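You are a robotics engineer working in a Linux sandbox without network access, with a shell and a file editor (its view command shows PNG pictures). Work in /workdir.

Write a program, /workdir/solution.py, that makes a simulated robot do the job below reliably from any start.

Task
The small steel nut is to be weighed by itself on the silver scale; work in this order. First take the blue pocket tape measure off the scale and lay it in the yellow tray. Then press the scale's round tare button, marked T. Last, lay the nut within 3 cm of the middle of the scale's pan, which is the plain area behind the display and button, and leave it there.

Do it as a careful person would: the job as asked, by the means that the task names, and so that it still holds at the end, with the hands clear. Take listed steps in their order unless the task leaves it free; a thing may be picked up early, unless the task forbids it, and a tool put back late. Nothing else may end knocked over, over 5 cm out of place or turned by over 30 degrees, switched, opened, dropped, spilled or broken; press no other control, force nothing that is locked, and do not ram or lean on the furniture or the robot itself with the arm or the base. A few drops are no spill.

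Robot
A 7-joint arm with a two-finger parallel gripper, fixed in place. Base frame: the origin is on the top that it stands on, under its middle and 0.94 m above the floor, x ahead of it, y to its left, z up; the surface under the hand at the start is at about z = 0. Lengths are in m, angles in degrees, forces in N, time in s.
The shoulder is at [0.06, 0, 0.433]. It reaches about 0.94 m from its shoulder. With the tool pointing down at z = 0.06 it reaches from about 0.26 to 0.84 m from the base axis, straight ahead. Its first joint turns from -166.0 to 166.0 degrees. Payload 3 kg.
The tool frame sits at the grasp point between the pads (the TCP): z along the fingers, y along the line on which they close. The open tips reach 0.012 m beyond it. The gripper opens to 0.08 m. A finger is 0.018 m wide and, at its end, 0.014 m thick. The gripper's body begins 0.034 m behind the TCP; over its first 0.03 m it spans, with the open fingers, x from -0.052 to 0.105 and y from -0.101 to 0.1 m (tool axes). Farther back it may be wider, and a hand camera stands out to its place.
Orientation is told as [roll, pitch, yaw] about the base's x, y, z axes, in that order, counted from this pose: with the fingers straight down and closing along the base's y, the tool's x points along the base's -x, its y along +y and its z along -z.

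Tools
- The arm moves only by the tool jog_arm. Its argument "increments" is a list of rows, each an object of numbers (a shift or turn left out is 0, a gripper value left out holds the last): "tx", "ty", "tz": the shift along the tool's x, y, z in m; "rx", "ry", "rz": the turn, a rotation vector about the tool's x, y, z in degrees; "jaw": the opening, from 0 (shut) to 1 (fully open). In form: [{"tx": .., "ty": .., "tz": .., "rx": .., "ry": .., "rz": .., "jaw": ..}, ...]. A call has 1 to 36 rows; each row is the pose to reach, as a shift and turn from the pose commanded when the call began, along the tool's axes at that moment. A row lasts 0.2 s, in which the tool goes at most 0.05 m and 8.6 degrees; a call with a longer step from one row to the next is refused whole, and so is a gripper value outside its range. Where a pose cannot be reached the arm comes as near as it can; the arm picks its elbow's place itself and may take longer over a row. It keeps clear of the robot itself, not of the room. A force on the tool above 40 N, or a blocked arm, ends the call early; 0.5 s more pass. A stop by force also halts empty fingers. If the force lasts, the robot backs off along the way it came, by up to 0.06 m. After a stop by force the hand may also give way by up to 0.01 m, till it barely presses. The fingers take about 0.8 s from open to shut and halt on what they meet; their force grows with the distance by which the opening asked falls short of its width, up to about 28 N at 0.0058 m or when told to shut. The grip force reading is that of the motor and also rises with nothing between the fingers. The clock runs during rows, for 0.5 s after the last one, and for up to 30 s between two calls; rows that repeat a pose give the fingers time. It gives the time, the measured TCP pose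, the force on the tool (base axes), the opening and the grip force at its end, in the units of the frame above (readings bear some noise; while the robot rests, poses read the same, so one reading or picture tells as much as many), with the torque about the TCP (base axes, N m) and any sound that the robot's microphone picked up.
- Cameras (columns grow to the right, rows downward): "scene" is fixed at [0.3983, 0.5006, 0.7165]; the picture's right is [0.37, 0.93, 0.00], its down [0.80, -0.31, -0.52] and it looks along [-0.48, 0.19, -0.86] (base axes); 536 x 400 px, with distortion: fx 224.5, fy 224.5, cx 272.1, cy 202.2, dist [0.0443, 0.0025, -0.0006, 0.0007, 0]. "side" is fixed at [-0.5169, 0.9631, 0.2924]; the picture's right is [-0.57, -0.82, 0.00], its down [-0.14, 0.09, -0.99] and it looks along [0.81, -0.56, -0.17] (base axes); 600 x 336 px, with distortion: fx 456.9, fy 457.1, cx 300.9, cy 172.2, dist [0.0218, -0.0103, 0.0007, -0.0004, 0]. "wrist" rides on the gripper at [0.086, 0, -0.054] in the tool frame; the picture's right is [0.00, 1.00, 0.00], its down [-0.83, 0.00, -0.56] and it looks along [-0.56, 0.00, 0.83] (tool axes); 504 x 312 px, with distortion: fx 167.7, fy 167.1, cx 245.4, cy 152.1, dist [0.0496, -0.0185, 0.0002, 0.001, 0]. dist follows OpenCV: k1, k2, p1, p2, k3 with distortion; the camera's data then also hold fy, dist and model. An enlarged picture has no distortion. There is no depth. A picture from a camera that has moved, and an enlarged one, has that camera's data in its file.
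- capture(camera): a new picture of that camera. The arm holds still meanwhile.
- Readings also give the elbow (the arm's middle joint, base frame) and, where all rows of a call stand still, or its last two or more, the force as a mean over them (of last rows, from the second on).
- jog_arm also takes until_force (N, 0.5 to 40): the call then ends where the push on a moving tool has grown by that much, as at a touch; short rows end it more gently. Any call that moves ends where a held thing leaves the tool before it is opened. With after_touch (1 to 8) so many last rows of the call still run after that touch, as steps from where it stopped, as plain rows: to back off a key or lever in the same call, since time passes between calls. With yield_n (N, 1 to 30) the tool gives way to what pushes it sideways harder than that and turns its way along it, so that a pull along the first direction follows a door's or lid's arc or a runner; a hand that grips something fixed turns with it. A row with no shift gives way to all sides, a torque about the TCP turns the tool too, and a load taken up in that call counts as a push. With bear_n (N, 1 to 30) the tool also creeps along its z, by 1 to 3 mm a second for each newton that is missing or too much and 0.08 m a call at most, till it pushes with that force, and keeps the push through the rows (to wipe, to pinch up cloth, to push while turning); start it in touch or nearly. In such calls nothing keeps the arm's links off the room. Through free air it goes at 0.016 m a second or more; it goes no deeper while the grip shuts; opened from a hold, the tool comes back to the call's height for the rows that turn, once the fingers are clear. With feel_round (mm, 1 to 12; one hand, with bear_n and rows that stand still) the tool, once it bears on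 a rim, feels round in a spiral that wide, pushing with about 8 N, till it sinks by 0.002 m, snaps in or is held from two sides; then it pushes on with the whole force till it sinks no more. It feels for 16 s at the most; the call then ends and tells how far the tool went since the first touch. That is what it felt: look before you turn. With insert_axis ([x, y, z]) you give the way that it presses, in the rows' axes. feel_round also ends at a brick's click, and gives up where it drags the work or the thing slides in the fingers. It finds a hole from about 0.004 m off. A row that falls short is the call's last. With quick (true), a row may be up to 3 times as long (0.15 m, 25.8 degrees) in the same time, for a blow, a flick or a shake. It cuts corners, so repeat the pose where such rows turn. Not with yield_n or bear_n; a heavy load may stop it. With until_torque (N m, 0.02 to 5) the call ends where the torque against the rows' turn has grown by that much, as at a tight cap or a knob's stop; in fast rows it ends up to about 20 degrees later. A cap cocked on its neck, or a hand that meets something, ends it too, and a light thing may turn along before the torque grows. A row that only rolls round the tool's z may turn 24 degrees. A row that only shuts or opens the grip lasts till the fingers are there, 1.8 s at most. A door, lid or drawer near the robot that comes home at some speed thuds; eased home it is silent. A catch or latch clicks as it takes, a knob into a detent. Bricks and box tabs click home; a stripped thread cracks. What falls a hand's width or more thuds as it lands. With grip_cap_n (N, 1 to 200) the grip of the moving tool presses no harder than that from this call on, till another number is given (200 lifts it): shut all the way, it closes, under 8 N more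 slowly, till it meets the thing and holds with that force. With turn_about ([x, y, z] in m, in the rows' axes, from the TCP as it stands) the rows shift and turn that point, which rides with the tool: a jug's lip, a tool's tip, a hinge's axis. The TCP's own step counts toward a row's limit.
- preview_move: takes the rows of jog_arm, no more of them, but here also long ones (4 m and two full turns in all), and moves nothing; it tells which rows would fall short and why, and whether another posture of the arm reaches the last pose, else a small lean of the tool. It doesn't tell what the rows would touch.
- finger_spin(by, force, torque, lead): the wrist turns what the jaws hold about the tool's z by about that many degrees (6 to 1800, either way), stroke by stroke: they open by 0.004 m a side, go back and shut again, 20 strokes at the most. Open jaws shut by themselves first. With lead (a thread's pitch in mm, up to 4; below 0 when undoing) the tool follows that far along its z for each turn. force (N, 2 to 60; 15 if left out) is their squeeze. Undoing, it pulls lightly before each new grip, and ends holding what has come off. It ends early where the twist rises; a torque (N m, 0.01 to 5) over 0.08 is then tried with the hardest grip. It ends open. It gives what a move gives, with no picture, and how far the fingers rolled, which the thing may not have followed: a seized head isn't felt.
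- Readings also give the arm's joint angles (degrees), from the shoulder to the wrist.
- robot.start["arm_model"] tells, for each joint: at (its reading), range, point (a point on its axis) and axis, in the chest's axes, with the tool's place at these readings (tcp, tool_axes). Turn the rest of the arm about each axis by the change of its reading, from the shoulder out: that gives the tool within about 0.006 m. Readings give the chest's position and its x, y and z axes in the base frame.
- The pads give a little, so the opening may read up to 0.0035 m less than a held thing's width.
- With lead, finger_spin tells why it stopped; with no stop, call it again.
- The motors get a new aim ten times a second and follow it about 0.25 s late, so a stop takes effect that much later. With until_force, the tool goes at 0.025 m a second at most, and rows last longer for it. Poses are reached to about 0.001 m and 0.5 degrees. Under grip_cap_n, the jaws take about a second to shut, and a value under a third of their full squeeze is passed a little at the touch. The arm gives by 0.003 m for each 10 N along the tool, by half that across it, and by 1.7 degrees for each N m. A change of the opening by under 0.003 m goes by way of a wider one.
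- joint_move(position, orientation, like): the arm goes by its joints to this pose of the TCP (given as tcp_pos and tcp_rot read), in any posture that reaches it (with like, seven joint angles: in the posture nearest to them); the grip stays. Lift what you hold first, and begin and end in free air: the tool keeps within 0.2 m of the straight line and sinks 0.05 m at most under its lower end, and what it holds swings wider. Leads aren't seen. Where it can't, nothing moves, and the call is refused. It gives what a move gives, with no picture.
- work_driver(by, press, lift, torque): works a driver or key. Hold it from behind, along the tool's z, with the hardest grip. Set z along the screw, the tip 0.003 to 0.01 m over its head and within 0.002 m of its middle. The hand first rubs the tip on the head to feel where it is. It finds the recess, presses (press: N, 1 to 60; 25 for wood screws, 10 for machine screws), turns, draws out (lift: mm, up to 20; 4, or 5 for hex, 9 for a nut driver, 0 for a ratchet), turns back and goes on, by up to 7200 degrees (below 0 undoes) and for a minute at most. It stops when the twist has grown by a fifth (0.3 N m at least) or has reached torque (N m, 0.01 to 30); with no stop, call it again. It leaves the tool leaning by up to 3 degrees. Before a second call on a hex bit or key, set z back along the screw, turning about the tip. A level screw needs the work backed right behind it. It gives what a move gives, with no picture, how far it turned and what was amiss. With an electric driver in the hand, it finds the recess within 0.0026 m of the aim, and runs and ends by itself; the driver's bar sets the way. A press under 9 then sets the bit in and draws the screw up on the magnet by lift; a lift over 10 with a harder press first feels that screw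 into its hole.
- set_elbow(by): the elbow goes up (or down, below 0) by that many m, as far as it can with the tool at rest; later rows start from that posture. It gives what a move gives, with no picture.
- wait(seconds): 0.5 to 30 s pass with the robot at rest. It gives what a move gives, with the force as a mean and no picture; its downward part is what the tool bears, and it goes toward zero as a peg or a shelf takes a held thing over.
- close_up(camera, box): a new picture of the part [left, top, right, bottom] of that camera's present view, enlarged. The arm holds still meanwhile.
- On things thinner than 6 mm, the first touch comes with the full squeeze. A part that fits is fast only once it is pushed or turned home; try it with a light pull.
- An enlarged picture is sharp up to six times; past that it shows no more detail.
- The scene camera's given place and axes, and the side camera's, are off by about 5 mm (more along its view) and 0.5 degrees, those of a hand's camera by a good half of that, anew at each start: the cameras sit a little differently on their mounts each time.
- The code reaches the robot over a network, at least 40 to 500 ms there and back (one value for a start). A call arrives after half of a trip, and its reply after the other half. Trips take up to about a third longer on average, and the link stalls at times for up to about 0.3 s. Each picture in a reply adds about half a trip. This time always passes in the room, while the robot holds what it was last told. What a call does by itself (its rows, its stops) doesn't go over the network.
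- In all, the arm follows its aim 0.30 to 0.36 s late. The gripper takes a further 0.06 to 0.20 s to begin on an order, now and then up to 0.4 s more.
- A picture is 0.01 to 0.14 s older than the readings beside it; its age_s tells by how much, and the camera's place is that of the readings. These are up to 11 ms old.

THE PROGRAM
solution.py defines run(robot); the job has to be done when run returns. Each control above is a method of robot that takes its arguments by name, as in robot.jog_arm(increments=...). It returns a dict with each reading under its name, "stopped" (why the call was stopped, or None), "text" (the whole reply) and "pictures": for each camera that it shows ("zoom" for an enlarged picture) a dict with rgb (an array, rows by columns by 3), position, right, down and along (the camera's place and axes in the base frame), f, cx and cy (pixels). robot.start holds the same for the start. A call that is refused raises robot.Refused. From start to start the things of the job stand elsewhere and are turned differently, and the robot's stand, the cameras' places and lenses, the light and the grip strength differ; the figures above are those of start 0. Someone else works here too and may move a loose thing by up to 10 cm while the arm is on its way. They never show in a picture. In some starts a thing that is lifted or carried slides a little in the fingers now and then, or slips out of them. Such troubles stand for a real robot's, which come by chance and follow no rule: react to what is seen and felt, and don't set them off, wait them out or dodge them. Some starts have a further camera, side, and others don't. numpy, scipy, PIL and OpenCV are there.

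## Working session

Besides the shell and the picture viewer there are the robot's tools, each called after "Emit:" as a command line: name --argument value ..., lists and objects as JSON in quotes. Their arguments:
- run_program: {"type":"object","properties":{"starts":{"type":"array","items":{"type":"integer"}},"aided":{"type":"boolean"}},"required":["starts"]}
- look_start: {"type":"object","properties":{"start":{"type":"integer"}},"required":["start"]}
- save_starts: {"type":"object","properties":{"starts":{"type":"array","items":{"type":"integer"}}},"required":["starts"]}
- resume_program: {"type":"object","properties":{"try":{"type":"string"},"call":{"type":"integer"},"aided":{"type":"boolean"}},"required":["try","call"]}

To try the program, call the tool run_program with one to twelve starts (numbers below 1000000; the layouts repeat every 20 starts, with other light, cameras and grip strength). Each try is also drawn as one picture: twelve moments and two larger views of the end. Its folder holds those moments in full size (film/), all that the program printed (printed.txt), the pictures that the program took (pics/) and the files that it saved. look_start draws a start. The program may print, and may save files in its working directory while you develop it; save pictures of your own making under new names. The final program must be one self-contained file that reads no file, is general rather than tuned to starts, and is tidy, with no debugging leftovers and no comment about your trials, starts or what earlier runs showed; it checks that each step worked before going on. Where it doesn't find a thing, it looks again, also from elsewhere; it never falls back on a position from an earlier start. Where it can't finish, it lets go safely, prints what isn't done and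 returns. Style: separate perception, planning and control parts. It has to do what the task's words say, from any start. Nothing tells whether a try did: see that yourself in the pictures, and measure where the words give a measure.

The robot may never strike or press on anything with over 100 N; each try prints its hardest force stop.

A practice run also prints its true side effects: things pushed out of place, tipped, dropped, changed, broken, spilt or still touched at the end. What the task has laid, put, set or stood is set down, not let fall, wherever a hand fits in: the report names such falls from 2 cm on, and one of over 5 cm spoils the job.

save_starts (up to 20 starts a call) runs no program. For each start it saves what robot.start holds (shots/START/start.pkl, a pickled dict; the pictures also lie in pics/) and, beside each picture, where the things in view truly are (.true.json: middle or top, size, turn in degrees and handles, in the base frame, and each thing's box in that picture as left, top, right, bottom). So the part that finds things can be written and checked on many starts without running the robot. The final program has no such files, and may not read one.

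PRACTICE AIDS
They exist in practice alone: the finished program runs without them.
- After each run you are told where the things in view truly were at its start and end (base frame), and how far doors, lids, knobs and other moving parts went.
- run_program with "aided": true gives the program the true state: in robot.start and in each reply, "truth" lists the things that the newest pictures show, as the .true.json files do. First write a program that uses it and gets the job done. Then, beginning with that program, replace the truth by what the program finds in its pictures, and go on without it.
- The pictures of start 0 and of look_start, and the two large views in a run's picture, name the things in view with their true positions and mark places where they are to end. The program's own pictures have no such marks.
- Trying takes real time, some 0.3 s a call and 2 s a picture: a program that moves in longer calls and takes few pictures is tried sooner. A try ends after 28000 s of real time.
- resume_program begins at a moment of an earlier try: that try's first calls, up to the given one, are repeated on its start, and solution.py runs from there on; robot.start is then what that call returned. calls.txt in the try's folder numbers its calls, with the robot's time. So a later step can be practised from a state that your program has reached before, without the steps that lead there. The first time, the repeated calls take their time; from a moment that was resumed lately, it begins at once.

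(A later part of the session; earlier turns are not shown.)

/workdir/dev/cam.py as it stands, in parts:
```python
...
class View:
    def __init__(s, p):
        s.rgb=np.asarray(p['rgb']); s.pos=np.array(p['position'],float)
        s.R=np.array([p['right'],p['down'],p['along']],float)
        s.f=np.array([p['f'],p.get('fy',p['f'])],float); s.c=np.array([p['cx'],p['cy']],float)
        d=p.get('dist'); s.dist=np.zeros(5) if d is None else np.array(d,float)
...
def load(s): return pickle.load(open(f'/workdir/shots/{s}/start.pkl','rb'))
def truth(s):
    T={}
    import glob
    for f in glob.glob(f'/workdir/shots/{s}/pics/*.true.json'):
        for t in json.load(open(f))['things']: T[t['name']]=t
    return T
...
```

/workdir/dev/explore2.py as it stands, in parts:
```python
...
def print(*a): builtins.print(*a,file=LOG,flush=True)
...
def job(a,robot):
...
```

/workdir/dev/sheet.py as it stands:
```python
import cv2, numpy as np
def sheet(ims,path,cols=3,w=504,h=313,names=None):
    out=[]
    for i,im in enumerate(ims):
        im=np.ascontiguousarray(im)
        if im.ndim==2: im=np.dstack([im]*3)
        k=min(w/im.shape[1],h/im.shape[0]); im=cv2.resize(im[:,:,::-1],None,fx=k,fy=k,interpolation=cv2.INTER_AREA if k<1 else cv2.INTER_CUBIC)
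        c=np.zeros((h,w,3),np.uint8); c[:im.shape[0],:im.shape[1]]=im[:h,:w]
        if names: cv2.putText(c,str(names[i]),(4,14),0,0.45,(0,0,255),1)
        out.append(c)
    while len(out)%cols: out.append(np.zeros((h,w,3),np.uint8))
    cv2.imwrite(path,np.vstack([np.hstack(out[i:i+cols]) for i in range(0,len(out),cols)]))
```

View /workdir/dev/v/a.png

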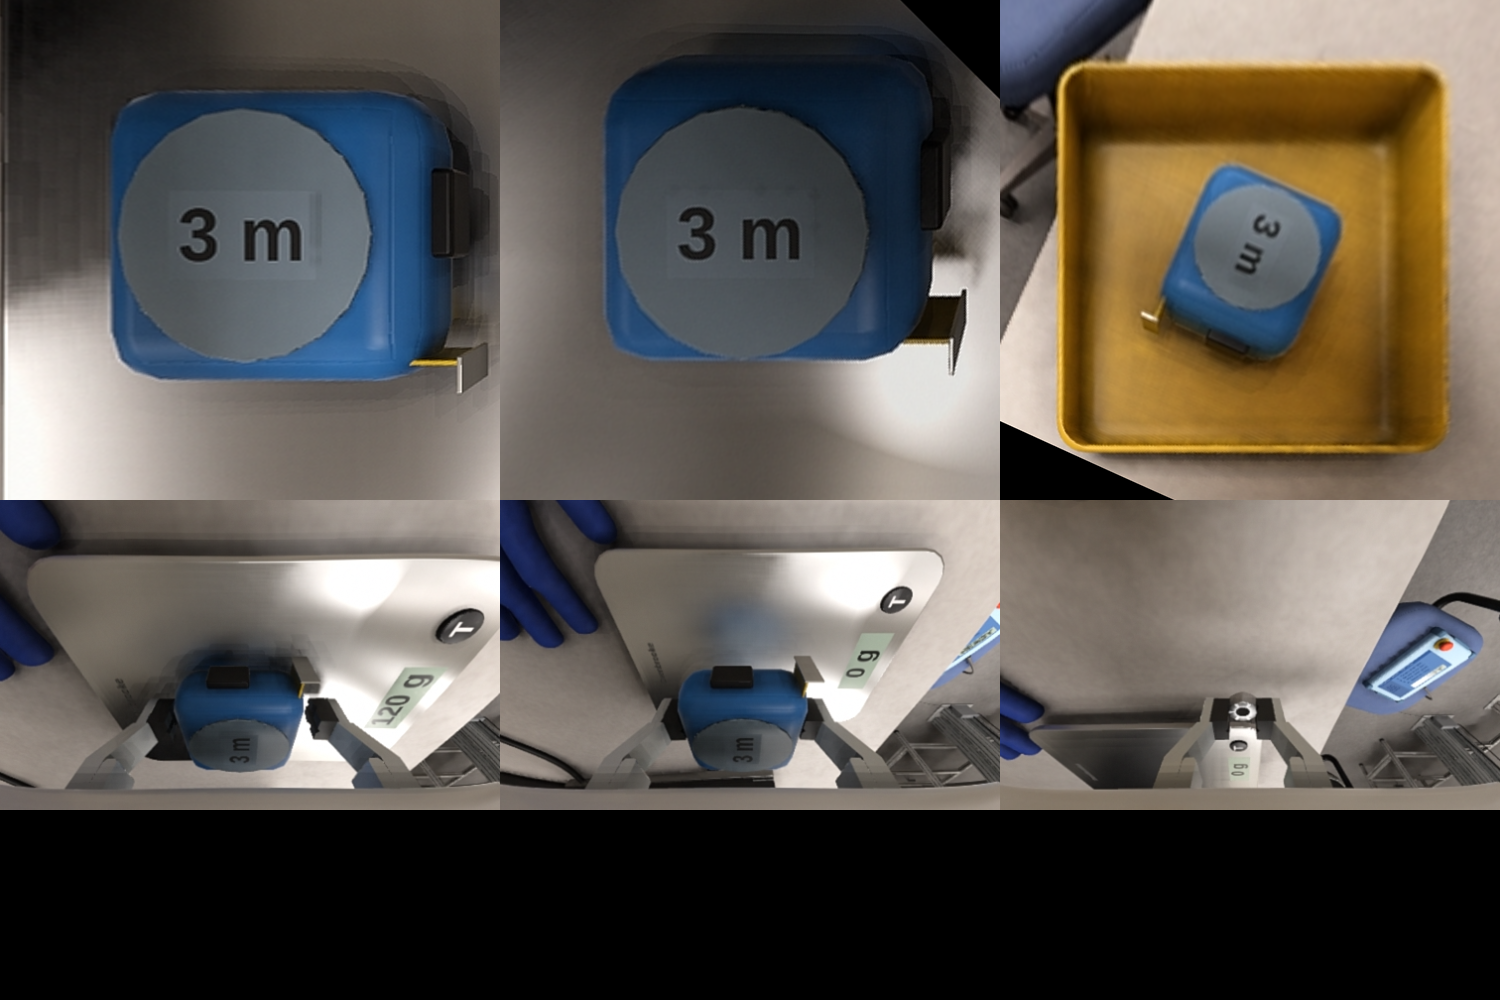

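```bash
mkdir -p /workdir/dev/src && cd /workdir/dev/src && cat > a_head.py <<'E'
"""Weigh the nut: tape measure into the tray, press tare, nut onto the pan.

Lengths are in m, angles in degrees, forces in N, places in the base frame.
The parts: known shapes, geometry, perception, planning, control, and the job.
"""
from dataclasses import dataclass
from functools import cached_property
from itertools import product

import cv2
import numpy as np
from scipy.optimize import least_squares
from scipy.spatial.transform import Rotation

# ---------------------------------------------------------------- known shapes

TAPE_SIZE = np.array([0.066, 0.066, 0.031])  # the case; lock and hook are on an x face
TAPE_ROUNDING = 0.009
LABEL_RADIUS = 0.025

TRAY_SIDE, TRAY_INSIDE, TRAY_RIM, TRAY_FLOOR = 0.157, 0.148, 0.035, 0.004

# The scale's frame lies in the middle of its display, x toward the button, y toward the pan.
SCALE_SIZE, SCALE_TOP = np.array([0.17, 0.22]), 0.018
SCALE_MIDDLE = np.array([0.0, 0.086, 0.0])
PAN_MIDDLE = np.array([0.0, 0.104, 0.0])
DISPLAY_SIZE = np.array([0.060, 0.024])
BUTTON_MIDDLE = np.array([0.055, 0.0, 0.003])
BUTTON_RADIUS, BUTTON_TRAVEL = 0.009, 0.002

NUT_FLATS, NUT_HEIGHT, NUT_BORE = 0.016, 0.008, 0.0087

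JAW_SPAN = 0.08
FINGER_TIP, FINGER_WIDTH, FINGER_THICKNESS = 0.012, 0.018, 0.014
SHOULDER = np.array([0.06, 0.0])
REACH = (0.18, 0.92)  # things are looked for at these distances from the shoulder's axis

UP = np.array([0.0, 0.0, 1.0])
TOOL_DOWN = np.diag([-1.0, 1.0, -1.0])


# -------------------------------------------------------------------- geometry

def turn(axis, angle):
    return Rotation.from_euler(axis, angle, degrees=True).as_matrix()


def wrap(angle, period=360.0):
    return (angle + period / 2) % period - period / 2


def heading(vector):
    return np.degrees(np.arctan2(vector[1], vector[0]))


def azimuth(point):
    return heading(point[:2] - SHOULDER)


def apart(a, b):
    """The level distance between two points."""
    return float(np.hypot(a[0] - b[0], a[1] - b[1]))


def at_height(point, z):
    return np.array([point[0], point[1], z])


def ring(count, radius=1.0, z=0.0):
    angles = np.arange(count) * 2 * np.pi / count
    return np.c_[radius * np.cos(angles), radius * np.sin(angles), np.full(count, z)]


def rounded_rectangle(size, rounding, z):
    """Points on the corners of a level rectangle."""
    corners = np.array(list(product((-1, 1), (-1, 1), (0,)))) * [size[0] / 2 - rounding, size[1] / 2 - rounding, 0]
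    return (corners[:, None] + ring(16, rounding, z)).reshape(-1, 3)


def rounded_box(size, rounding):
    """Points on the corners of a box about its middle."""
    layers = []
    for side, slope in product((-1, 1), np.radians([0, 22, 45, 68, 90])):
        inset = rounding * (1 - np.cos(slope))
        z = side * (size[2] / 2 - rounding * (1 - np.sin(slope)))
        layers.append(rounded_rectangle(size[:2] - 2 * inset, rounding - inset, z))
    return np.vstack(layers)


@dataclass
class Pose:
    position: np.ndarray
    axes: np.ndarray

    @classmethod
    def level(cls, position, yaw):
        return cls(np.array(position, float), turn("z", yaw))

    @property
    def yaw(self):
        return heading(self.axes[:, 0])

    @property
    def tilt(self):
        return np.degrees(np.arccos(min(1.0, abs(self.axes[2, 2]))))

    def to_base(self, points):
        return self.position + np.asarray(points) @ self.axes.T

    def to_local(self, points):
        return (np.asarray(points) - self.position) @ self.axes

    def shifted(self, shift):
        return Pose(self.position + shift, self.axes)

    def at_height(self, z):
        return Pose(at_height(self.position, z), self.axes)

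E
cat > b_perc.py <<'E'

# ------------------------------------------------------------------ perception

DIRECTIONS = ring(48)[:, :2]
TAPE_CASE = rounded_box(TAPE_SIZE, TAPE_ROUNDING)
TAPE_LABEL = ring(48, LABEL_RADIUS, TAPE_SIZE[2] / 2)
TRAY_SHELL = np.vstack([rounded_rectangle([TRAY_SIDE] * 2, 0.012, TRAY_RIM),
                        rounded_rectangle([TRAY_INSIDE] * 2, 0.012, 0.002)])
DISPLAY_CORNERS = rounded_rectangle(DISPLAY_SIZE, 0.001, 0.0)


class View:
    """One picture and the camera that took it."""

    def __init__(self, picture, correction=0.0):
        self.rgb = np.asarray(picture["rgb"], np.float32)
        self.size = np.array(self.rgb.shape[1::-1])
        self.origin = np.array(picture["position"], float) + correction
        self.axes = np.array([picture["right"], picture["down"], picture["along"]], float)
        self.focal = np.array([picture["f"], picture.get("fy") or picture["f"]], float)
        self.centre = np.array([picture["cx"], picture["cy"]], float)
        dist = picture.get("dist")
        self.dist = np.zeros(5) if dist is None else np.array(dist, float)

    def depth(self, points):
        return (np.asarray(points) - self.origin) @ self.axes[2]

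    def project(self, points):
        """Points in space -> points on the ideal image plane."""
        local = (np.asarray(points) - self.origin) @ self.axes.T
        return local[..., :2] / np.maximum(local[..., 2:], 1e-6)

    def to_pixels(self, points):
        x, y = np.moveaxis(np.clip(self.project(points), -9, 9), -1, 0)
        k1, k2, p1, p2, k3 = self.dist
        r2 = np.minimum(x * x + y * y, 4.0)
        gain = 1 + k1 * r2 + k2 * r2 ** 2 + k3 * r2 ** 3
        bent = np.stack([x * gain + 2 * p1 * x * y + p2 * (r2 + 2 * x * x),
                         y * gain + 2 * p2 * x * y + p1 * (r2 + 2 * y * y)], -1)
        return bent * self.focal + self.centre

    def from_pixels(self, pixels):
        """Pixels -> points on the ideal image plane."""
        bent = ((np.asarray(pixels, float) - self.centre) / self.focal).reshape(-1, 1, 2)
        return cv2.undistortPointsIter(bent, np.eye(3), self.dist, None, None, (3, 30, 1e-9)).reshape(-1, 2)

    def on_plane(self, ideal, z):
        """Where the ray through an ideal image point meets a height; far off if it never does."""
        ray = np.r_[ideal, 1.0] @ self.axes
        return self.origin + ray * (z - self.origin[2]) / min(ray[2], -1e-6)

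    def shows(self, points):
        pixels = self.to_pixels(points)
        return (self.depth(points) > 0) & np.all((pixels >= 1) & (pixels <= self.size - 2), -1)

    def sample(self, layer, points):
        """A layer's values where a two-dimensional array of points appears."""
        pixels = self.to_pixels(points).astype(np.float32)
        return cv2.remap(layer, pixels[..., 0], pixels[..., 1], cv2.INTER_LINEAR, borderMode=cv2.BORDER_REPLICATE)

    @cached_property
    def light(self):
        return np.log(cv2.GaussianBlur(self.rgb.mean(-1), (0, 0), 0.6) + 15)

    @cached_property
    def chroma(self):
        """log(R/G) and log(B/G), with the picture's colour cast taken out."""
        logs = np.log(cv2.GaussianBlur(self.rgb, (0, 0), 0.7) + 10)
        chroma = logs[..., [0, 2]] - logs[..., [1]]
        grey = (np.abs(chroma).max(-1) < 0.25) & (self.rgb.min(-1) > 50) & (self.rgb.max(-1) < 250)
        cast = np.median(chroma[grey], 0) if grey.mean() > 0.05 else 0.0
        return np.moveaxis(chroma - cast, -1, 0)

    @cached_property
    def tape_blue(self):
        red, blue = self.chroma
        return (red < -0.28) & (blue > 0.14) & (blue < np.minimum(-1.1 * red, 0.64))

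    @cached_property
    def tray_yellow(self):
        red, blue = self.chroma
        return (blue < -0.5) & (red > 0.03) & (red < -0.42 * blue)

    @cached_property
    def display_green(self):
        red, blue = (cv2.GaussianBlur(layer, (0, 0), 1.0) for layer in self.chroma)
        return (red + blue < -0.085) & (red > -0.25) & (blue > -0.25) & (np.maximum(red, blue) < -0.015)


class Outline:
    """The convex outline of a patch of pixels."""

    def __init__(self, view, pixels):
        self.view = view
        self.hull = cv2.convexHull(pixels.astype(np.int32))[:, 0]
        ideal = view.from_pixels(self.hull)
        extents = ideal @ DIRECTIONS.T
        self.extent = extents.max(0)
        self.middle = 2 * self.extent @ DIRECTIONS / len(DIRECTIONS)
        on_border = np.any((self.hull < 2) | (self.hull > view.size - 3), 1)
        self.cut = on_border[extents.argmax(0)]

    def filled(self):
        return cv2.fillConvexPoly(np.zeros(self.view.size[::-1], np.uint8), self.hull, 1) > 0

    def misfit(self, points):
        """By how many mm the outline stands out beyond that of the points, in each direction."""
        model = (self.view.project(points) @ DIRECTIONS.T).max(0)
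        misfit = (self.extent - model) * self.view.depth(points.mean(0)) * 1000
        return np.where(self.cut, np.maximum(misfit, 0), misfit)


def patches(mask, bridge=0, least=12):
    """The pixels of each connected patch of a mask, largest first; gaps up to bridge are crossed."""
    joined = cv2.dilate(mask.astype(np.uint8), np.ones((bridge + 1, bridge + 1), np.uint8))
    count, labels = cv2.connectedComponents(joined)
    areas = np.bincount(labels[mask], minlength=count)
    return [np.argwhere(mask & (labels == label))[:, ::-1]
            for label in np.argsort(-areas)[:25] if areas[label] >= least]


def opened(mask, width):
    kernel = cv2.getStructuringElement(cv2.MORPH_ELLIPSE, (int(width) | 1,) * 2)
    return cv2.morphologyEx(mask.astype(np.uint8), cv2.MORPH_OPEN, kernel) > 0


def within_reach(point):
    return REACH[0] < apart(point, SHOULDER) < REACH[1]


def fit_pose(parts, guess, yaws=(0,), free=False):
    """Fit (outline, model points) pairs; returns the pose and the mean misfit in mm.

    The pose stays level at the guess's height unless free. An outline that is too small,
    as that of a partly hidden thing is, counts for less than one that is too large.
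    """
    def pose_of(values):
        shift, lean = np.r_[values[:2], values[3] if free else 0], np.r_[values[4:] if free else (0, 0), 0]
        axes = Rotation.from_rotvec(lean, degrees=True).as_matrix() @ turn("z", values[2]) @ guess.axes
        return Pose(guess.position + shift / 1000, axes)

    def misfits(values):
        pose = pose_of(values)
        return np.concatenate([outline.misfit(pose.to_base(points)) for outline, points in parts])

    def costs(values):
        misfit = misfits(values)
        return np.where(misfit > 0, misfit, -np.log1p(np.abs(misfit)))

    starts = [np.r_[0.0, 0.0, yaw, np.zeros(3 * free)] + 0.1 for yaw in yaws]
    best = min((least_squares(costs, start, loss="soft_l1", diff_step=1e-3, max_nfev=40) for start in starts),
               key=lambda result: result.cost)
    return pose_of(best.x), float(np.abs(misfits(best.x)).mean())


def grid(pose, half, step):
    """A two-dimensional array of points in a pose's plane; rows go along y, columns along x."""
    xs, ys = (np.arange(-round(extent / step), round(extent / step) + 1) * step for extent in half)
    return pose.to_base(np.stack([*np.meshgrid(xs, ys), np.zeros((len(ys), len(xs)))], -1))


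def dark_discs(view, pose, half, step, inner, outer):
    """Middles of discs that are darker at radius inner than at outer all round: (point, contrast), best first."""
    points = grid(pose, half, step)
    light = view.sample(view.light, points)

    def moved(offset):
        shift = np.float32([[1, 0, -offset[0] / step], [0, 1, -offset[1] / step]])
        return cv2.warpAffine(light, shift, light.shape[::-1], borderMode=cv2.BORDER_REPLICATE)

    steps = np.sort([moved(outer * way) - moved(inner * way) for way in ring(12)], 0)
    contrast = np.where(view.shows(points), steps[1:6].mean(0), 0)
    window = np.ones((2 * round(outer / step) + 1,) * 2, np.uint8)
    peaks = np.argwhere((contrast == cv2.dilate(contrast, window)) & (contrast > 0.03))
    return sorted(((points[row, col], float(contrast[row, col])) for row, col in peaks), key=lambda peak: -peak[1])


def rough_tapes(view):
    """Places that may be the tape measure's, best first: light blue and of its size."""
    found = []
    for pixels in patches(view.tape_blue, bridge=3):
        outline = Outline(view, pixels)
        place = view.on_plane(outline.middle, SCALE_TOP + TAPE_SIZE[2] / 2)
        if within_reach(place) and outline.cut.mean() < 0.4:
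            pose, misfit = fit_pose([(outline, TAPE_CASE)], Pose.level(place, 0), yaws=(0, 45))
            if misfit < 12:
                found.append((misfit, pose.position))
    return [place for _, place in sorted(found, key=lambda entry: entry[0])]


def measure_tape(view, near):
    """The pose of the tape measure's case, from its outline and its round label; None if it is not there."""
    scale = view.focal[0] / view.depth(near)
    for pixels in patches(opened(view.tape_blue, 3), bridge=round(0.004 * scale), least=200)[:3]:
        case = Outline(view, pixels)
        labels = patches(opened(case.filled() & ~view.tape_blue, 0.012 * scale), least=200)
        if not labels:
            continue
        label = Outline(view, labels[0])
        guess = Pose.level(view.on_plane(label.middle, near[2] + TAPE_SIZE[2] / 2) - UP * TAPE_SIZE[2] / 2, 0)
        pose, misfit = fit_pose([(case, TAPE_CASE), (label, TAPE_LABEL)], guess, yaws=(0, 45), free=True)
        if misfit < 1.2:
            return along_lettering(view, pose)
    return None


def along_lettering(view, tape):
    """The tape's pose turned by a quarter if need be, so that x runs along the lettering on its label."""
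    light = view.sample(view.light, grid(tape.shifted(tape.axes[:, 2] * TAPE_SIZE[2] / 2), (0.016, 0.016), 0.0005))
    ink = np.argwhere(light < np.median(light) - 0.2)
    if len(ink) > 20 and ink[:, 0].std() > ink[:, 1].std():
        return Pose(tape.position, tape.axes @ turn("z", 90))
    return tape


def measure_tray(view):
    """The pose of the tray's foot; None if it is not in the picture."""
    found = []
    for pixels in patches(opened(view.tray_yellow, 3), bridge=5, least=80)[:5]:
        outline = Outline(view, pixels)
        place = view.on_plane(outline.middle, TRAY_RIM)
        if within_reach(place) and outline.cut.mean() < 0.6:
            found.append(fit_pose([(outline, TRAY_SHELL)], Pose.level(at_height(place, 0), 0), yaws=(0, 30, 60)))
    pose, misfit = min(found, key=lambda entry: entry[1], default=(None, np.inf))
    return pose if misfit < 8 else None


def measure_scale(view):
    """The scale's pose, from its pale green display and the dark button beside it; None if they are not seen."""
    found = []
    for pixels in patches(opened(view.display_green, 3), bridge=3, least=40)[:8]:
        outline = Outline(view, pixels)
        place = view.on_plane(outline.middle, SCALE_TOP)
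        if not within_reach(place):
            continue
        display, misfit = fit_pose([(outline, DISPLAY_CORNERS)], Pose.level(place, 0), yaws=(0, 60, 120))
        if misfit > 4:
            continue
        for yaw in (display.yaw, display.yaw + 180):
            expected = Pose.level(Pose.level(display.position, yaw).to_base(BUTTON_MIDDLE), yaw)
            for button, contrast in dark_discs(view, expected, (0.018, 0.018), 0.0004,
                                               0.8 * BUTTON_RADIUS, 1.25 * BUTTON_RADIUS)[:1]:
                if contrast > 0.12 and apart(button, expected.position) < 0.008:
                    axes = turn("z", heading(button - display.position))
                    found.append((contrast, Pose(button - axes @ BUTTON_MIDDLE, axes)))
    return max(found, key=lambda entry: entry[0])[1] if found else None


def display_glyphs(view, scale):
    """How many signs the display shows: two for "0 g", three or more for the weight of a thing here."""
    light = view.sample(view.light, grid(scale, DISPLAY_SIZE / 2 - 0.0025, 0.00025))
    paper, darkest = np.percentile(light, [70, 1])
    return len(patches(light < (paper + darkest) / 2, least=100))


def rough_nuts(view, middle, half):
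    """Places that may be the nut's, best first: a small dark hole in a bright ring."""
    discs = dark_discs(view, Pose.level(at_height(middle, NUT_HEIGHT), 0), (half, half), 0.001, 0.001, 0.006)
    return [point for point, _ in discs if within_reach(point)]


def hexagon_edge(view, nut):
    """How sharply the picture changes across the outline of a nut with this pose."""
    corners = np.vstack([ring(6, NUT_FLATS / np.sqrt(3), side * (NUT_HEIGHT / 2 - 0.001)) for side in (-1, 1)])
    hull = cv2.convexHull(view.to_pixels(nut.to_base(corners)).astype(np.float32))[:, 0]
    sides = np.roll(hull, -1, 0) - hull
    lengths = np.linalg.norm(sides, axis=1)
    across = sides[:, ::-1] * [1, -1] / lengths[:, None] * 0.0004 * view.focal[0] / view.depth(nut.position)
    along = hull[:, None] + np.linspace(0.1, 0.9, 12)[:, None] * sides[:, None]
    outside, inside = (cv2.remap(view.light, (along + sign * across[:, None]).astype(np.float32), None, cv2.INTER_LINEAR)
                       for sign in (1, -1))
    return float(np.average(np.sqrt(np.abs(outside - inside)).mean(1), weights=lengths) ** 2)


def measure_nut(view, near):
    """The pose of the nut's middle, x toward a corner, if it lies near that point and at its height; else None."""
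    top = Pose.level(near + UP * NUT_HEIGHT / 2, 0)
    for hole, contrast in dark_discs(view, top, (0.03, 0.03), 0.0002, 0.42 * NUT_BORE, 0.6 * NUT_BORE)[:1]:
        poses = [Pose.level(at_height(hole, near[2]), yaw) for yaw in range(0, 60, 2)]
        edges = [hexagon_edge(view, pose) for pose in poses]
        if contrast > 0.25 and max(edges) > 0.08:
            return poses[int(np.argmax(edges))]
    return None

E
cd .. && cat > pt.py <<'E'
import sys,pickle,glob,os,json,time,numpy as np
exec(open('/workdir/dev/src/a_head.py').read()+open('/workdir/dev/src/b_perc.py').read())
np.set_printoptions(precision=4,suppress=True,linewidth=170)
from cam import load,truth
from sheet import sheet
STARTS=sorted(int(s) for s in os.listdir('/workdir/shots'))
def logs(pat='01[34]_*'):
    for r in sorted(glob.glob('/workdir/runs/'+pat)):
        yield r.split('start')[-1],{l[0]:l[1:] for l in pickle.load(open(r+'/log.pkl','rb'))}
E
cat > t1.py <<'E'
from pt import *
t=time.time()
bad=0
for s in STARTS:
    p=load(s)['pictures']['scene']; v=View(p); T=truth(s)
    tp=rough_tapes(v); tr=measure_tray(v); sc=measure_scale(v)
    e=lambda P,n,k='centre': None if P is None or n not in T else round(1000*apart(P,T[n][k]))
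    nut=rough_nuts(v,np.array(T['pocket tape measure']['centre']),0.3) if 'pocket tape measure' in T else []
    rank=[i for i,n in enumerate(nut) if 'nut' in T and apart(n,T['nut']['centre'])<0.025]
    print(s,'tape',[e(x,'pocket tape measure') for x in tp],'tray',e(tr and tr.position,'yellow tray'),tr and 'yellow tray' in T and round(wrap(tr.yaw-T['yellow tray']['yaw'],90)),'scale',e(sc and sc.to_base(PAN_MIDDLE),'parts scale pan','top'),'nut',rank[:1],len(nut))
print(time.time()-t)
E
python t1.py
```

```text
0 tape [7] tray 4 -1 scale None nut [1] 169
1 tape [11] tray 12 -1 scale 11 nut [4] 162
2 tape [9] tray 5 0 scale 5 nut [15] 160
3 tape [10] tray 9 -1 scale None nut [6] 161
4 tape [14] tray 11 -1 scale None nut [3] 166
5 tape [9] tray 3 0 scale 4 nut [2] 139
6 tape [7] tray 3 0 scale 6 nut [1] 122
7 tape [12] tray 18 -1 scale None nut [0] 205
8 tape [2] tray 10 0 scale 8 nut [0] 124
9 tape [5] tray 5 0 scale None nut [0] 151
10 tape [12] tray None False scale 10 nut [2] 195
11 tape [20] tray 3 0 scale None nut [1] 114
12 tape [15] tray None False scale 7 nut [4] 167
13 tape [7] tray None False scale 4 nut [0] 148
14 tape [7] tray None False scale None nut [5] 135
15 tape [5] tray 11 0 scale 10 nut [0] 227
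16 tape [3] tray 3 0 scale None nut [1] 148
17 tape [7] tray 2 -1 scale None nut [0] 162
18 tape [7] tray 2 -1 scale None nut [5] 127
19 tape [23] tray 7 0 scale 9 nut [3] 161
20 tape [18] tray 11 -1 scale None nut [0] 157
21 tape [13] tray 3 -1 scale 11 nut [0] 167
24 tape [7] tray 7 -2 scale 3 nut [7] 126
26 tape [1] tray 5 0 scale 3 nut [2] 157
29 tape [6] tray 1 0 scale None nut [3] 181
37 tape [11] tray 7 0 scale 8 nut [2] 143
40 tape [10] tray None False scale None nut [82] 143
41 tape [13] tray 6 -2 scale 10 nut [2] 160
44 tape [19] tray 7 -1 scale 11 nut [5] 205
60 tape [10] tray 6 -2 scale None nut [0] 159
100 tape [5] tray None False scale None nut [7] 129
101 tape [7] tray 7 1 scale None nut [7] 159
102 tape [10] tray 9 -1 scale None nut [2] 202
103 tape [10] tray 2 0 scale 2 nut [4] 141
104 tape [15] tray None False scale 10 nut [13] 148
105 tape [16] tray 7 0 scale 10 nut [4] 203
106 tape [11] tray 5 -1 scale 6 nut [0] 178
107 tape [8] tray 4 1 scale None nut [2] 145
108 tape [10] tray None False scale 5 nut [2] 130
109 tape [7] tray 7 -1 scale None nut [0] 198
110 tape [3] tray 9 2 scale None nut [0] 135
111 tape [10] tray 6 -1 scale 18 nut [3] 142
112 tape [4] tray None False scale 6 nut [9] 111
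113 tape [4] tray 9 -1 scale 5 nut [1] 112
114 tape [6] tray None False scale None nut [1] 117
115 tape [18] tray 12 0 scale None nut [1] 193
116 tape [11] tray None False scale 8 nut [2] 152
117 tape [17] tray 17 0 scale None nut [0] 194
118 tape [6] tray None False scale 10 nut [9] 177
119 tape [14] tray 5 0 scale 8 nut [10] 144
120 tape [7] tray 3 0 scale None nut [0] 178
121 tape [8] tray 6 0 scale 9 nut [4] 140
122 tape [6] tray 8 0 scale 14 nut [2] 176
123 tape [2] tray 2 1 scale None nut [4] 173
124 tape [4] tray 8 -1 scale None nut [0] 146
125 tape [6] tray 9 0 scale None nut [35] 145
126 tape [10] tray 7 0 scale 6 nut [0] 169
127 tape [4] tray 2 -1 scale None nut [12] 151
128 tape [2] tray 4 -1 scale None nut [2] 126
129 tape [4] tray 4 -1 scale 4 nut [2] 118
130 tape [19] tray None False scale 11 nut [3] 181
131 tape [21] tray 16 0 scale 16 nut [2] 134
132 tape [3] tray 10 -1 scale None nut [27] 179
133 tape [5] tray 4 -1 scale 6 nut [3] 160
134 tape [11] tray 1 0 scale None nut [0] 151
135 tape [7] tray 5 -1 scale None nut [22] 176
136 tape [5] tray 1 0 scale 4 nut [8] 115
137 tape [11] tray 8 0 scale None nut [36] 131
138 tape [1] tray None False scale 3 nut [0] 163
139 tape [12] tray 8 -2 scale None nut [1] 122
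140 tape [2] tray 5 -1 scale 4 nut [0] 163
141 tape [5] tray 7 1 scale None nut [3] 177
142 tape [2] tray 3 0 scale 4 nut [2] 132
143 tape [4] tray 5 1 scale 3 nut [1] 175
144 tape [15] tray 11 0 scale 9 nut [8] 178
145 tape [17] tray 16 0 scale 15 nut [10] 127
146 tape [15] tray None False scale 11 nut [1] 87
147 tape [4] tray 6 0 scale 9 nut [7] 141
148 tape [4] tray 0 1 scale 1 nut [3] 163
149 tape [2] tray 1 0 scale 5 nut [2] 185
150 tape [10] tray 4 1 scale None nut [15] 160
151 tape [11] tray None False scale None nut [1] 108
152 tape [2] tray None False scale 4 nut [3] 174
153 tape [11] tray None None scale None nut [91] 146
154 tape [13] tray None False scale 6 nut [2] 148
155 tape [8] tray 4 -1 scale 7 nut [14] 118
156 tape [10] tray None False scale 6 nut [1] 150
157 tape [12] tray None False scale 6 nut [3] 120
158 tape [10] tray 7 -2 scale None nut [2] 158
159 tape [37] tray None False scale None nut [5] 83
35.28833317756653
```

```bash
cd /workdir/dev && cat > t2.py <<'E'
from pt import *
ims=[];nm=[]
for s in [10,12,13,14,40,100,104,108,151,153,159,146]:
    p=load(s)['pictures']['scene']; v=View(p); T=truth(s)
    im=p['rgb'].copy(); im[v.tray_yellow]=(255,0,255)
    for pixels in patches(opened(v.tray_yellow, 3), bridge=5, least=80)[:2]:
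        o=Outline(v,pixels); place=v.on_plane(o.middle,TRAY_RIM)
        pose,m=fit_pose([(o, TRAY_SHELL)], Pose.level(at_height(place, 0), 0), yaws=(0, 30, 60))
        print(s,place,pose.position,round(pose.yaw),m,T.get('yellow tray',{}).get('centre'))
        cv2.polylines(im,[cv2.convexHull(v.to_pixels(pose.to_base(TRAY_SHELL)).astype(np.int32))],True,(0,255,0))
    ims.append(im);nm.append(s)
sheet(ims,'v/a.png',4,402,300,nm)
E
python t2.py
```

```text
10 [0.0274 0.3655 0.035 ] [0.027  0.3638 0.    ] 27 0.9047474074159311 None
12 [0.0765 0.3707 0.035 ] [0.0802 0.3582 0.    ] -19 0.6380872585106293 None
13 [0.0157 0.3736 0.035 ] [0.0186 0.3606 0.    ] 0 1.210218424870306 None
14 [0.1703 0.2918 0.035 ] [0.172  0.2756 0.    ] 17 1.3363415510450352 None
40 [0.0461 0.4683 0.035 ] [0.0516 0.468  0.    ] 37 1.193143381097774 None
40 [ 0.2382 -0.144   0.035 ] [ 0.2838 -0.0685  0.    ] 14 91.18152106158419 None
100 [0.0526 0.4551 0.035 ] [0.0416 0.4505 0.    ] 36 2.3018789566399964 None
100 [-1.7634  1.396   0.035 ] [-1.7255  1.4554  0.    ] 38 59.21452207826633 None
104 [0.0378 0.3974 0.035 ] [0.0411 0.3901 0.    ] 7 1.7719831758936373 None
108 [0.1529 0.3639 0.035 ] [0.1606 0.3538 0.    ] -24 0.7355169952228904 None
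151 [0.2085 0.324  0.035 ] [0.2146 0.3106 0.    ] -25 0.5574215329628632 None
153 [0.0057 0.37   0.035 ] [-0.0143  0.3662  0.    ] -4 20.777657528650156 [0.014, 0.354, 0.018]
153 [ 0.2789 -0.1857  0.035 ] [ 0.2951 -0.101   0.    ] 35 90.73170842860713 [0.014, 0.354, 0.018]
159 [0.3158 0.2974 0.035 ] [0.3301 0.2862 0.    ] 11 1.1002198991875796 None
146 [0.035  0.4576 0.035 ] [0.0411 0.4514 0.    ] -21 0.9727464353666027 None
```

View /workdir/dev/v/a.png

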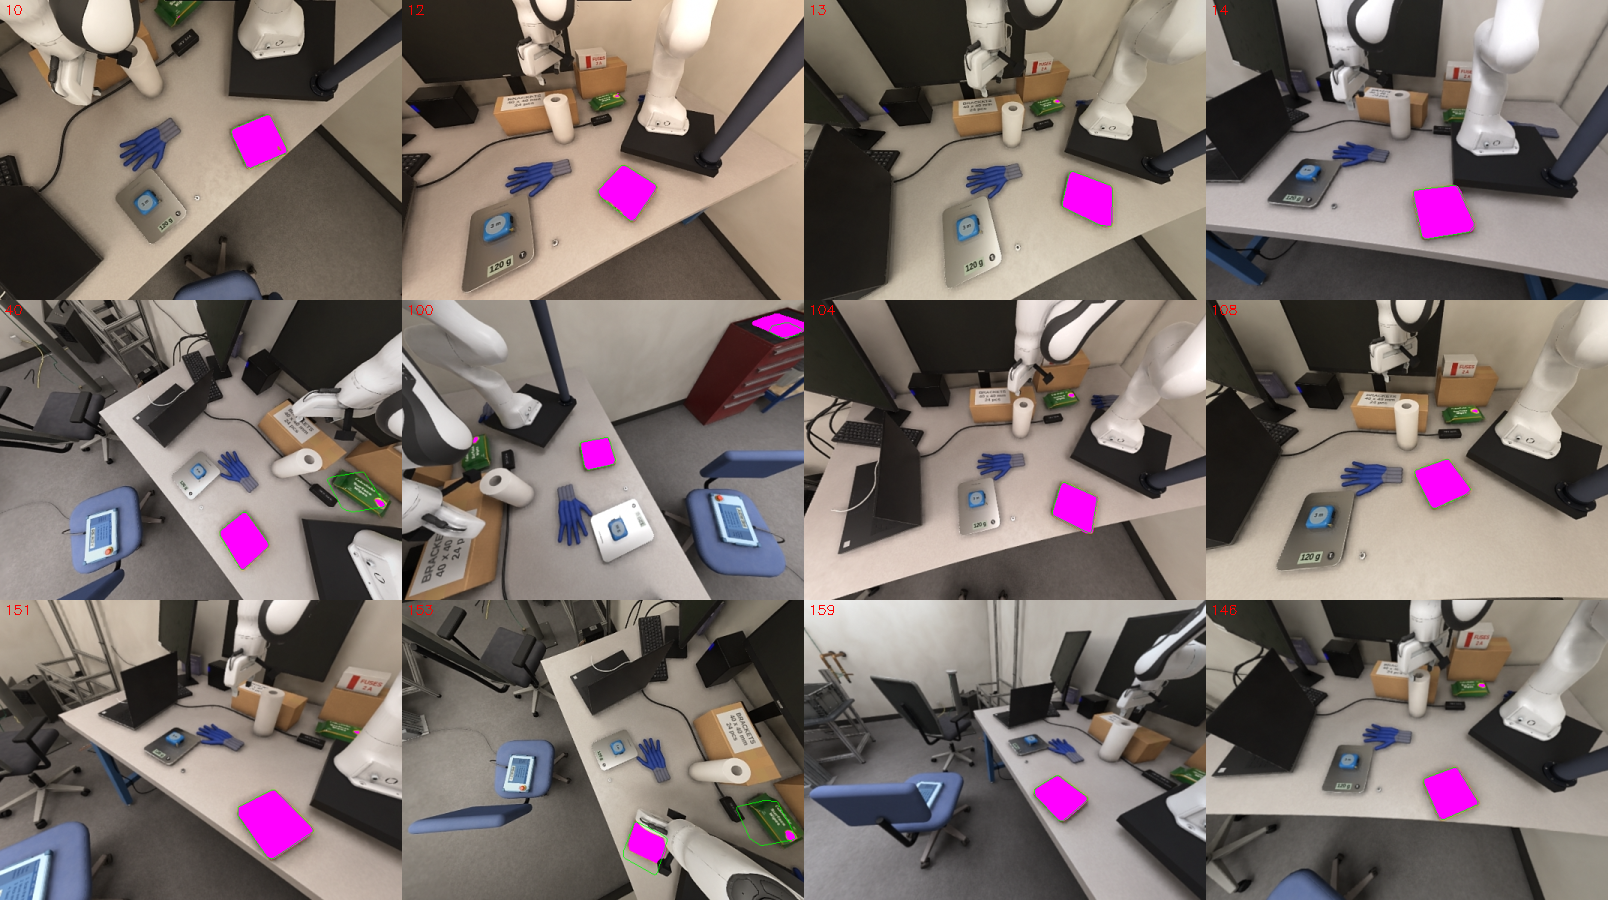

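```bash
cd /workdir/dev && cat > t3.py <<'E'
from pt import *
import pt
t=time.time()
_f=fit_pose; last=[0]
def fit_pose2(*a,**k):
    r=_f(*a,**k); last[0]=r[1]; return r
pt.fit_pose=fit_pose2
for s,L in logs():
    print('start',s)
    for k in ['scene_scale','over_z','tape_z-45','tape_z45','tape_z','intray','overtray','held','pregrasp']:
        if k not in L: continue
        p,P,R,T=L[k]; v=View(p); tt=T['pocket tape measure']
        m=measure_tape(v,np.array(tt['centre']))
        print('  tape',k,None if m is None else ((Pose.level(tt['centre'],tt['yaw']).to_local(m.position)*1000).round(1),round(wrap(m.yaw-tt['yaw'],180),1),round(m.tilt,1)),round(last[0],2))
print(time.time()-t)
E
python t3.py
```

```text
start 9
  tape scene_scale (array([-5.5, -0.9, -7.9]), np.float64(1.7), np.float64(7.2)) 1.02
  tape over_z (array([-10.4,   0.5,  -9.3]), np.float64(1.1), np.float64(3.3)) 0.92
  tape tape_z None 1.26
  tape intray None 1.56
  tape overtray None 1.56
  tape held None 1.56
  tape pregrasp None 9.99
start 12
  tape scene_scale (array([-15.1,   3.4,  -6.4]), np.float64(-1.1), np.float64(4.1)) 0.99
  tape over_z (array([-4.3,  0.5, -5.2]), np.float64(-0.7), np.float64(4.2)) 0.97
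  tape tape_z-45 (array([-2. ,  0.8,  1. ]), np.float64(-1.3), np.float64(4.3)) 1.08
  tape tape_z45 None 1.37
  tape tape_z None 1.44
  tape intray None 3.08
  tape overtray None 3.08
start 15
  tape scene_scale (array([  1.5,   6.8, -11.6]), np.float64(-1.6), np.float64(2.4)) 0.81
  tape over_z (array([-6.2,  5. , -7.7]), np.float64(-2.0), np.float64(3.8)) 0.86
  tape tape_z-45 (array([-2.3,  3.2, -0.7]), np.float64(-1.7), np.float64(4.2)) 1.04
  tape tape_z45 None 1.26
  tape tape_z None 1.22
  tape intray None 4.04
  tape overtray None 4.04
start 17
  tape scene_scale (array([-7. , -0.3, 12.4]), np.float64(0.0), np.float64(4.5)) 1.02
  tape over_z (array([-7.9,  1.4, -8.8]), np.float64(0.2), np.float64(3.0)) 0.84
  tape tape_z-45 (array([-3.4,  3.4, -1.3]), np.float64(-1.2), np.float64(3.5)) 1.06
  tape tape_z45 (array([-2.9,  0.2,  1. ]), np.float64(2.3), np.float64(0.7)) 1.12
  tape tape_z None 1.23
  tape intray None 1.92
  tape overtray None 1.92
start 19
  tape scene_scale None 1.4
  tape over_z (array([-9.8,  2.1, -8.7]), np.float64(0.5), np.float64(3.9)) 0.73
  tape tape_z-45 (array([-2. ,  2.9, -0.8]), np.float64(-0.4), np.float64(4.8)) 1.01
  tape tape_z45 None 1.25
  tape tape_z (array([-4.4,  1.9, -0.2]), np.float64(-0.5), np.float64(3.6)) 1.19
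  tape intray None 1.5
  tape overtray None 1.5
start 2
  tape scene_scale (array([-11.8,   3.5, -13.3]), np.float64(-1.6), np.float64(2.3)) 0.7
  tape over_z (array([ -8.5,   4.5, -12.4]), np.float64(-0.8), np.float64(3.5)) 0.88
  tape tape_z-45 (array([-3.9,  3.5, -5.5]), np.float64(0.1), np.float64(4.7)) 1.08
  tape tape_z45 None 1.21
  tape tape_z None 1.24
  tape intray None 2.92
  tape overtray None 2.92
start 5
  tape scene_scale (array([-8.4, -0.2, -0.7]), np.float64(-1.1), np.float64(4.0)) 0.85
  tape over_z (array([-8.1, -2.5, -5.2]), np.float64(-1.1), np.float64(4.3)) 0.87
  tape tape_z-45 (array([-4.3, -0. ,  1.5]), np.float64(-1.3), np.float64(4.2)) 1.02
  tape tape_z45 None 1.27
  tape tape_z None 1.22
  tape intray None 2.88
  tape overtray None 2.88
start 6
  tape scene_scale (array([-6.9,  1.1,  4. ]), np.float64(0.3), np.float64(9.0)) 1.01
  tape over_z (array([ -7.2,   2.9, -12.2]), np.float64(-1.5), np.float64(3.1)) 0.77
  tape tape_z-45 (array([-3.1,  4.3, -4. ]), np.float64(-1.4), np.float64(3.7)) 0.99
  tape tape_z45 (array([-3.2,  1.7, -3.3]), np.float64(4.2), np.float64(3.4)) 1.11
  tape tape_z (array([-4. ,  2.8, -3.7]), np.float64(-0.7), np.float64(3.2)) 1.19
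  tape intray None 1.48
  tape overtray None 1.48
start 8
  tape scene_scale (array([ 0.3,  5.4, -7.2]), np.float64(-1.6), np.float64(3.6)) 0.9
  tape over_z (array([-5.2,  0.8, -5.7]), np.float64(-1.5), np.float64(4.0)) 0.87
  tape tape_z-45 (array([-0.5,  0.7,  2. ]), np.float64(1.3), np.float64(3.4)) 1.09
  tape tape_z45 None 1.27
  tape tape_z None 1.35
  tape intray None 1.55
  tape overtray None 1.55
6.493316650390625
```

```bash
cd /workdir/dev && cat > t4.py <<'E'
from pt import *
import pt
t=time.time()
_f=fit_pose; last=[0]
def fit_pose2(*a,**k):
    r=_f(*a,**k); last[0]=r[1]; return r
for s,L in logs():
    out=[]
    for k in ['scene_scale','over','over_z','tape-45','tape45','tape','button','button_z','nut','end','end_z']:
        if k not in L: continue
        p,P,R,T=L[k]; v=View(p); tt=T['parts scale tare button']
        m=measure_scale(v)
        out.append(k+(' None' if m is None else ' %.1f/%.1f/%d'%(1000*apart(m.to_base(BUTTON_MIDDLE),tt['centre']),wrap(m.yaw-T['parts scale pan']['yaw']),display_glyphs(v,m))))
    print(s,'|'.join(out)); out=[]
    for k in ['overtray','intray']:
        if k not in L: continue
        p,P,R,T=L[k]; v=View(p); tt=T['yellow to test tray']; m=measure_tray(v)
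        out.append(k+(' None' if m is None else ' %.1f/%.1f'%(1000*apart(m.position,tt['top']),wrap(m.yaw-tt['yaw'],90))))
    for k in ['nut','nut_z','end','end_z']:
        if k not in L: continue
        p,P,R,T=L[k]; v=View(p); tt=T['nut']; m=measure_nut(v,np.array(tt['centre']))
        d=dark_discs(v,Pose.level(np.array(tt['centre'])+UP*.004,0),(0.03, 0.03), 0.0002, 0.42 * NUT_BORE, 0.6 * NUT_BORE)
        out.append(k+(' None' if m is None else ' %.1f/%.1f e%.2f'%(1000*apart(m.position,tt['centre']),wrap(m.yaw-tt['yaw'],60),hexagon_edge(v,m)))+' c'+str(np.round([x[1] for x in d[:2]],2)))
    p,P,R,T=L['over']; v=View(p)
    d=dark_discs(v,Pose.level(at_height(T['nut']['centre'],.008),0),(.2,.2),.001,.001,.006)
    out.append(str([(i,round(x[1],2)) for i,x in enumerate(d) if apart(x[0],T['nut']['centre'])<.01]))
    print('    ','|'.join(out))
print(time.time()-t)
E
python t4.py
```

```text
9 scene_scale 3.7/1.6/4|over 1.8/1.2/3|over_z 0.5/0.9/4|tape 3.0/2.2/3|button None|button_z None|nut None|end 2.2/1.4/3|end_z 1.8/1.5/3
     overtray 3.3/0.5|intray 1.4/-0.0|nut 0.7/3.0 e0.12 c[0.6  0.14]|nut_z 1.4/3.0 e0.16 c[0.87 0.15]|end 1.7/-25.0 e0.11 c[0.47 0.11]|end_z 2.0/17.0 e0.17 c[0.86 0.11]|[(0, 1.02), (69, 0.05)]
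12 scene_scale None|over 4.8/1.4/3|over_z 3.9/0.9/4|tape-45 None|tape45 4.4/0.9/6|tape 4.4/1.6/4|button None|button_z None|nut 3.1/-1.1/2|end 4.2/0.4/3|end_z 4.8/0.9/3
     overtray 8.7/0.6|intray 6.2/0.4|nut 2.9/-29.0 e0.08 c[0.46 0.11]|nut_z 2.3/-9.0 e0.15 c[0.82 0.16]|end 4.3/-13.0 e0.09 c[0.33 0.09]|end_z 3.7/-27.0 e0.12 c[0.64 0.1 ]|[(0, 0.59)]
15 scene_scale 13.3/-0.8/4|over 5.4/0.8/2|over_z 4.6/-0.1/4|tape-45 None|tape45 6.5/2.2/5|tape 4.3/1.0/5|button 4.8/0.5/1|button_z 4.4/-2.6/2|nut None|end 4.4/0.8/3|end_z 4.4/1.5/3
     overtray 4.6/-0.5|intray 5.1/-0.2|nut 2.9/4.0 e0.11 c[0.36 0.06]|nut_z 2.5/24.0 e0.15 c[0.68 0.06]|end 3.8/-27.0 e0.10 c[0.45 0.1 ]|end_z 3.1/25.0 e0.16 c[0.83 0.1 ]|[(0, 0.87), (82, 0.05), (88, 0.04)]
17 scene_scale 2.6/2.0/3|over 3.8/0.5/3|over_z 3.0/0.6/4|tape-45 None|tape45 2.1/3.4/6|tape 2.3/0.9/4|button None|button_z 2.7/-1.5/2|nut 4.7/0.3/2|end 2.2/1.3/3|end_z 2.2/1.1/3
     overtray 1.4/-0.4|intray 2.3/-0.5|nut 0.2/-3.0 e0.10 c[0.45 0.1 ]|nut_z 0.6/-3.0 e0.19 c[0.82 0.15]|end 0.6/-25.0 e0.11 c[0.42 0.09]|end_z 0.4/21.0 e0.14 c[0.79 0.09]|[(0, 0.74)]
19 scene_scale 11.3/-1.8/4|over 2.8/1.1/3|over_z 2.6/1.7/4|tape-45 None|tape45 3.3/3.4/5|tape 3.2/2.0/4|button 1.9/0.7/2|button_z 1.5/-0.7/2|nut 1.8/0.4/2|end 3.0/2.0/3|end_z 3.3/2.4/3
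     overtray 2.8/0.5|intray 2.9/0.5|nut 1.5/-6.0 e0.10 c[0.54 0.1 ]|nut_z 1.6/-2.0 e0.19 c[1.01 0.12]|end 1.5/-28.0 e0.11 c[0.39 0.09]|end_z 1.7/24.0 e0.12 c[0.77 0.08]|[(0, 0.76)]
2 scene_scale 3.8/-1.5/4|over 8.0/0.6/3|over_z 6.8/0.9/4|tape-45 None|tape45 11.4/1.5/6|tape 8.0/1.1/3|button 5.6/-0.7/3|button_z 5.1/-1.2/2|nut None|end 7.6/0.6/3|end_z 7.7/1.1/3
     overtray 1.5/-0.3|intray 3.5/0.2|nut 3.7/3.0 e0.09 c[0.4  0.08]|nut_z 3.0/3.0 e0.23 c[0.74 0.12]|end 3.1/29.0 e0.09 c[0.31 0.09]|end_z 3.0/21.0 e0.14 c[0.59 0.1 ]|[(0, 0.52)]
5 scene_scale 5.3/-1.8/4|over 3.7/0.4/3|over_z 4.1/1.5/4|tape-45 None|tape45 4.0/2.5/5|tape 3.4/1.9/4|button 2.3/1.4/2|button_z 4.0/-1.2/2|nut 2.2/0.3/2|end 3.5/1.0/3|end_z 4.1/1.2/3
     overtray 2.7/0.3|intray 4.2/-0.6|nut None c[0.5  0.12]|nut_z 3.1/21.0 e0.15 c[0.8  0.17]|end 2.8/-27.0 e0.09 c[0.34 0.09]|end_z 2.6/-25.0 e0.12 c[0.71 0.11]|[(0, 0.75), (11, 0.22)]
6 scene_scale 3.9/1.1/4|over 5.8/0.8/2|over_z 5.4/0.5/4|tape-45 None|tape45 7.7/2.6/5|tape 6.0/1.4/4|button None|button_z 4.1/-2.3/2|nut 7.6/0.4/2|end 5.6/1.0/3|end_z 5.9/1.8/3
     overtray 2.4/0.1|intray 2.5/0.0|nut 3.6/3.0 e0.14 c[0.65 0.11]|nut_z 2.7/-1.0 e0.23 c[0.85 0.12]|end 2.6/-29.0 e0.10 c[0.42 0.1 ]|end_z 2.0/7.0 e0.17 c[0.89 0.11]|[(0, 0.89), (75, 0.04)]
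8 scene_scale 8.0/1.0/4|over 3.0/0.1/3|over_z 3.2/0.7/4|tape-45 None|tape45 2.5/1.5/6|tape 3.8/1.3/4|button None|button_z None|nut None|end 3.2/0.3/3|end_z 3.9/1.0/3
     overtray 7.1/-0.1|intray 6.2/-0.8|nut None c[0.52 0.13]|nut_z None c[]|end 2.7/-22.0 e0.10 c[0.42 0.08]|end_z 2.3/22.0 e0.13 c[0.76 0.09]|[(0, 0.7), (13, 0.23)]
14.35562515258789
```

```bash
cd /workdir/dev && cat > t5.py <<'E'
from pt import *
ims=[];nm=[]
D=[]
for s,L in logs():
    for k in ['tape_z-45','tape_z45','tape_z','over_z']:
        if k not in L: continue
        p,P,R,T=L[k]; view=View(p); tt=T['pocket tape measure']; near=np.array(tt['centre'])
        scale = view.focal[0] / view.depth(near)
        pixels=patches(opened(view.tape_blue, 3), bridge=round(0.004 * scale), least=200)[0]
        case=Outline(view,pixels); label=Outline(view,patches(opened(case.filled() & ~view.tape_blue, 0.012 * scale), least=200)[0])
        D.append((view,case,label,near,tt['yaw'],k))
        if s in('6','12'):
            im=p['rgb'].copy(); im[view.tape_blue]//=2
            cv2.polylines(im,[case.hull],True,(255,0,0)); cv2.polylines(im,[label.hull],True,(0,255,0)); ims.append(im); nm.append(s+k)
    if s in ('6','12'):
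        for k in ['button','button_z']:
            p,P,R,T=L[k]; view=View(p); im=p['rgb'].copy(); im[view.display_green]=(0,255,0); ims.append(im); nm.append(s+k)
sheet(ims,'v/a.png',3,504,312,nm)
D=[d for d in D if d[5]!='over_z']
def res(x):
    case=rounded_box(np.array([x[0],x[1],x[2]]),x[3])+[x[5],0,x[6]]; lab=ring(48,x[4],0.0155); out=[]
    for i,(v,c,l,near,yaw,k) in enumerate(D):
        q=x[7+3*i:10+3*i]; pose=Pose.level(near+[q[0],q[1],0],yaw+q[2]*100)
        out+= [c.misfit(pose.to_base(case)),l.misfit(pose.to_base(lab))]
    return np.concatenate(out)
r=least_squares(res,np.r_[.066,.066,.031,.009,.025,0,0,np.zeros(3*len(D))],loss='soft_l1',f_scale=.3,x_scale=.001)
print(r.x[:7],np.abs(res(r.x)).mean())
E
python t5.py
```

```text
[ 0.0681  0.0634  0.0284  0.0115  0.0257 -0.0003  0.0004] 0.5083569460425256
```

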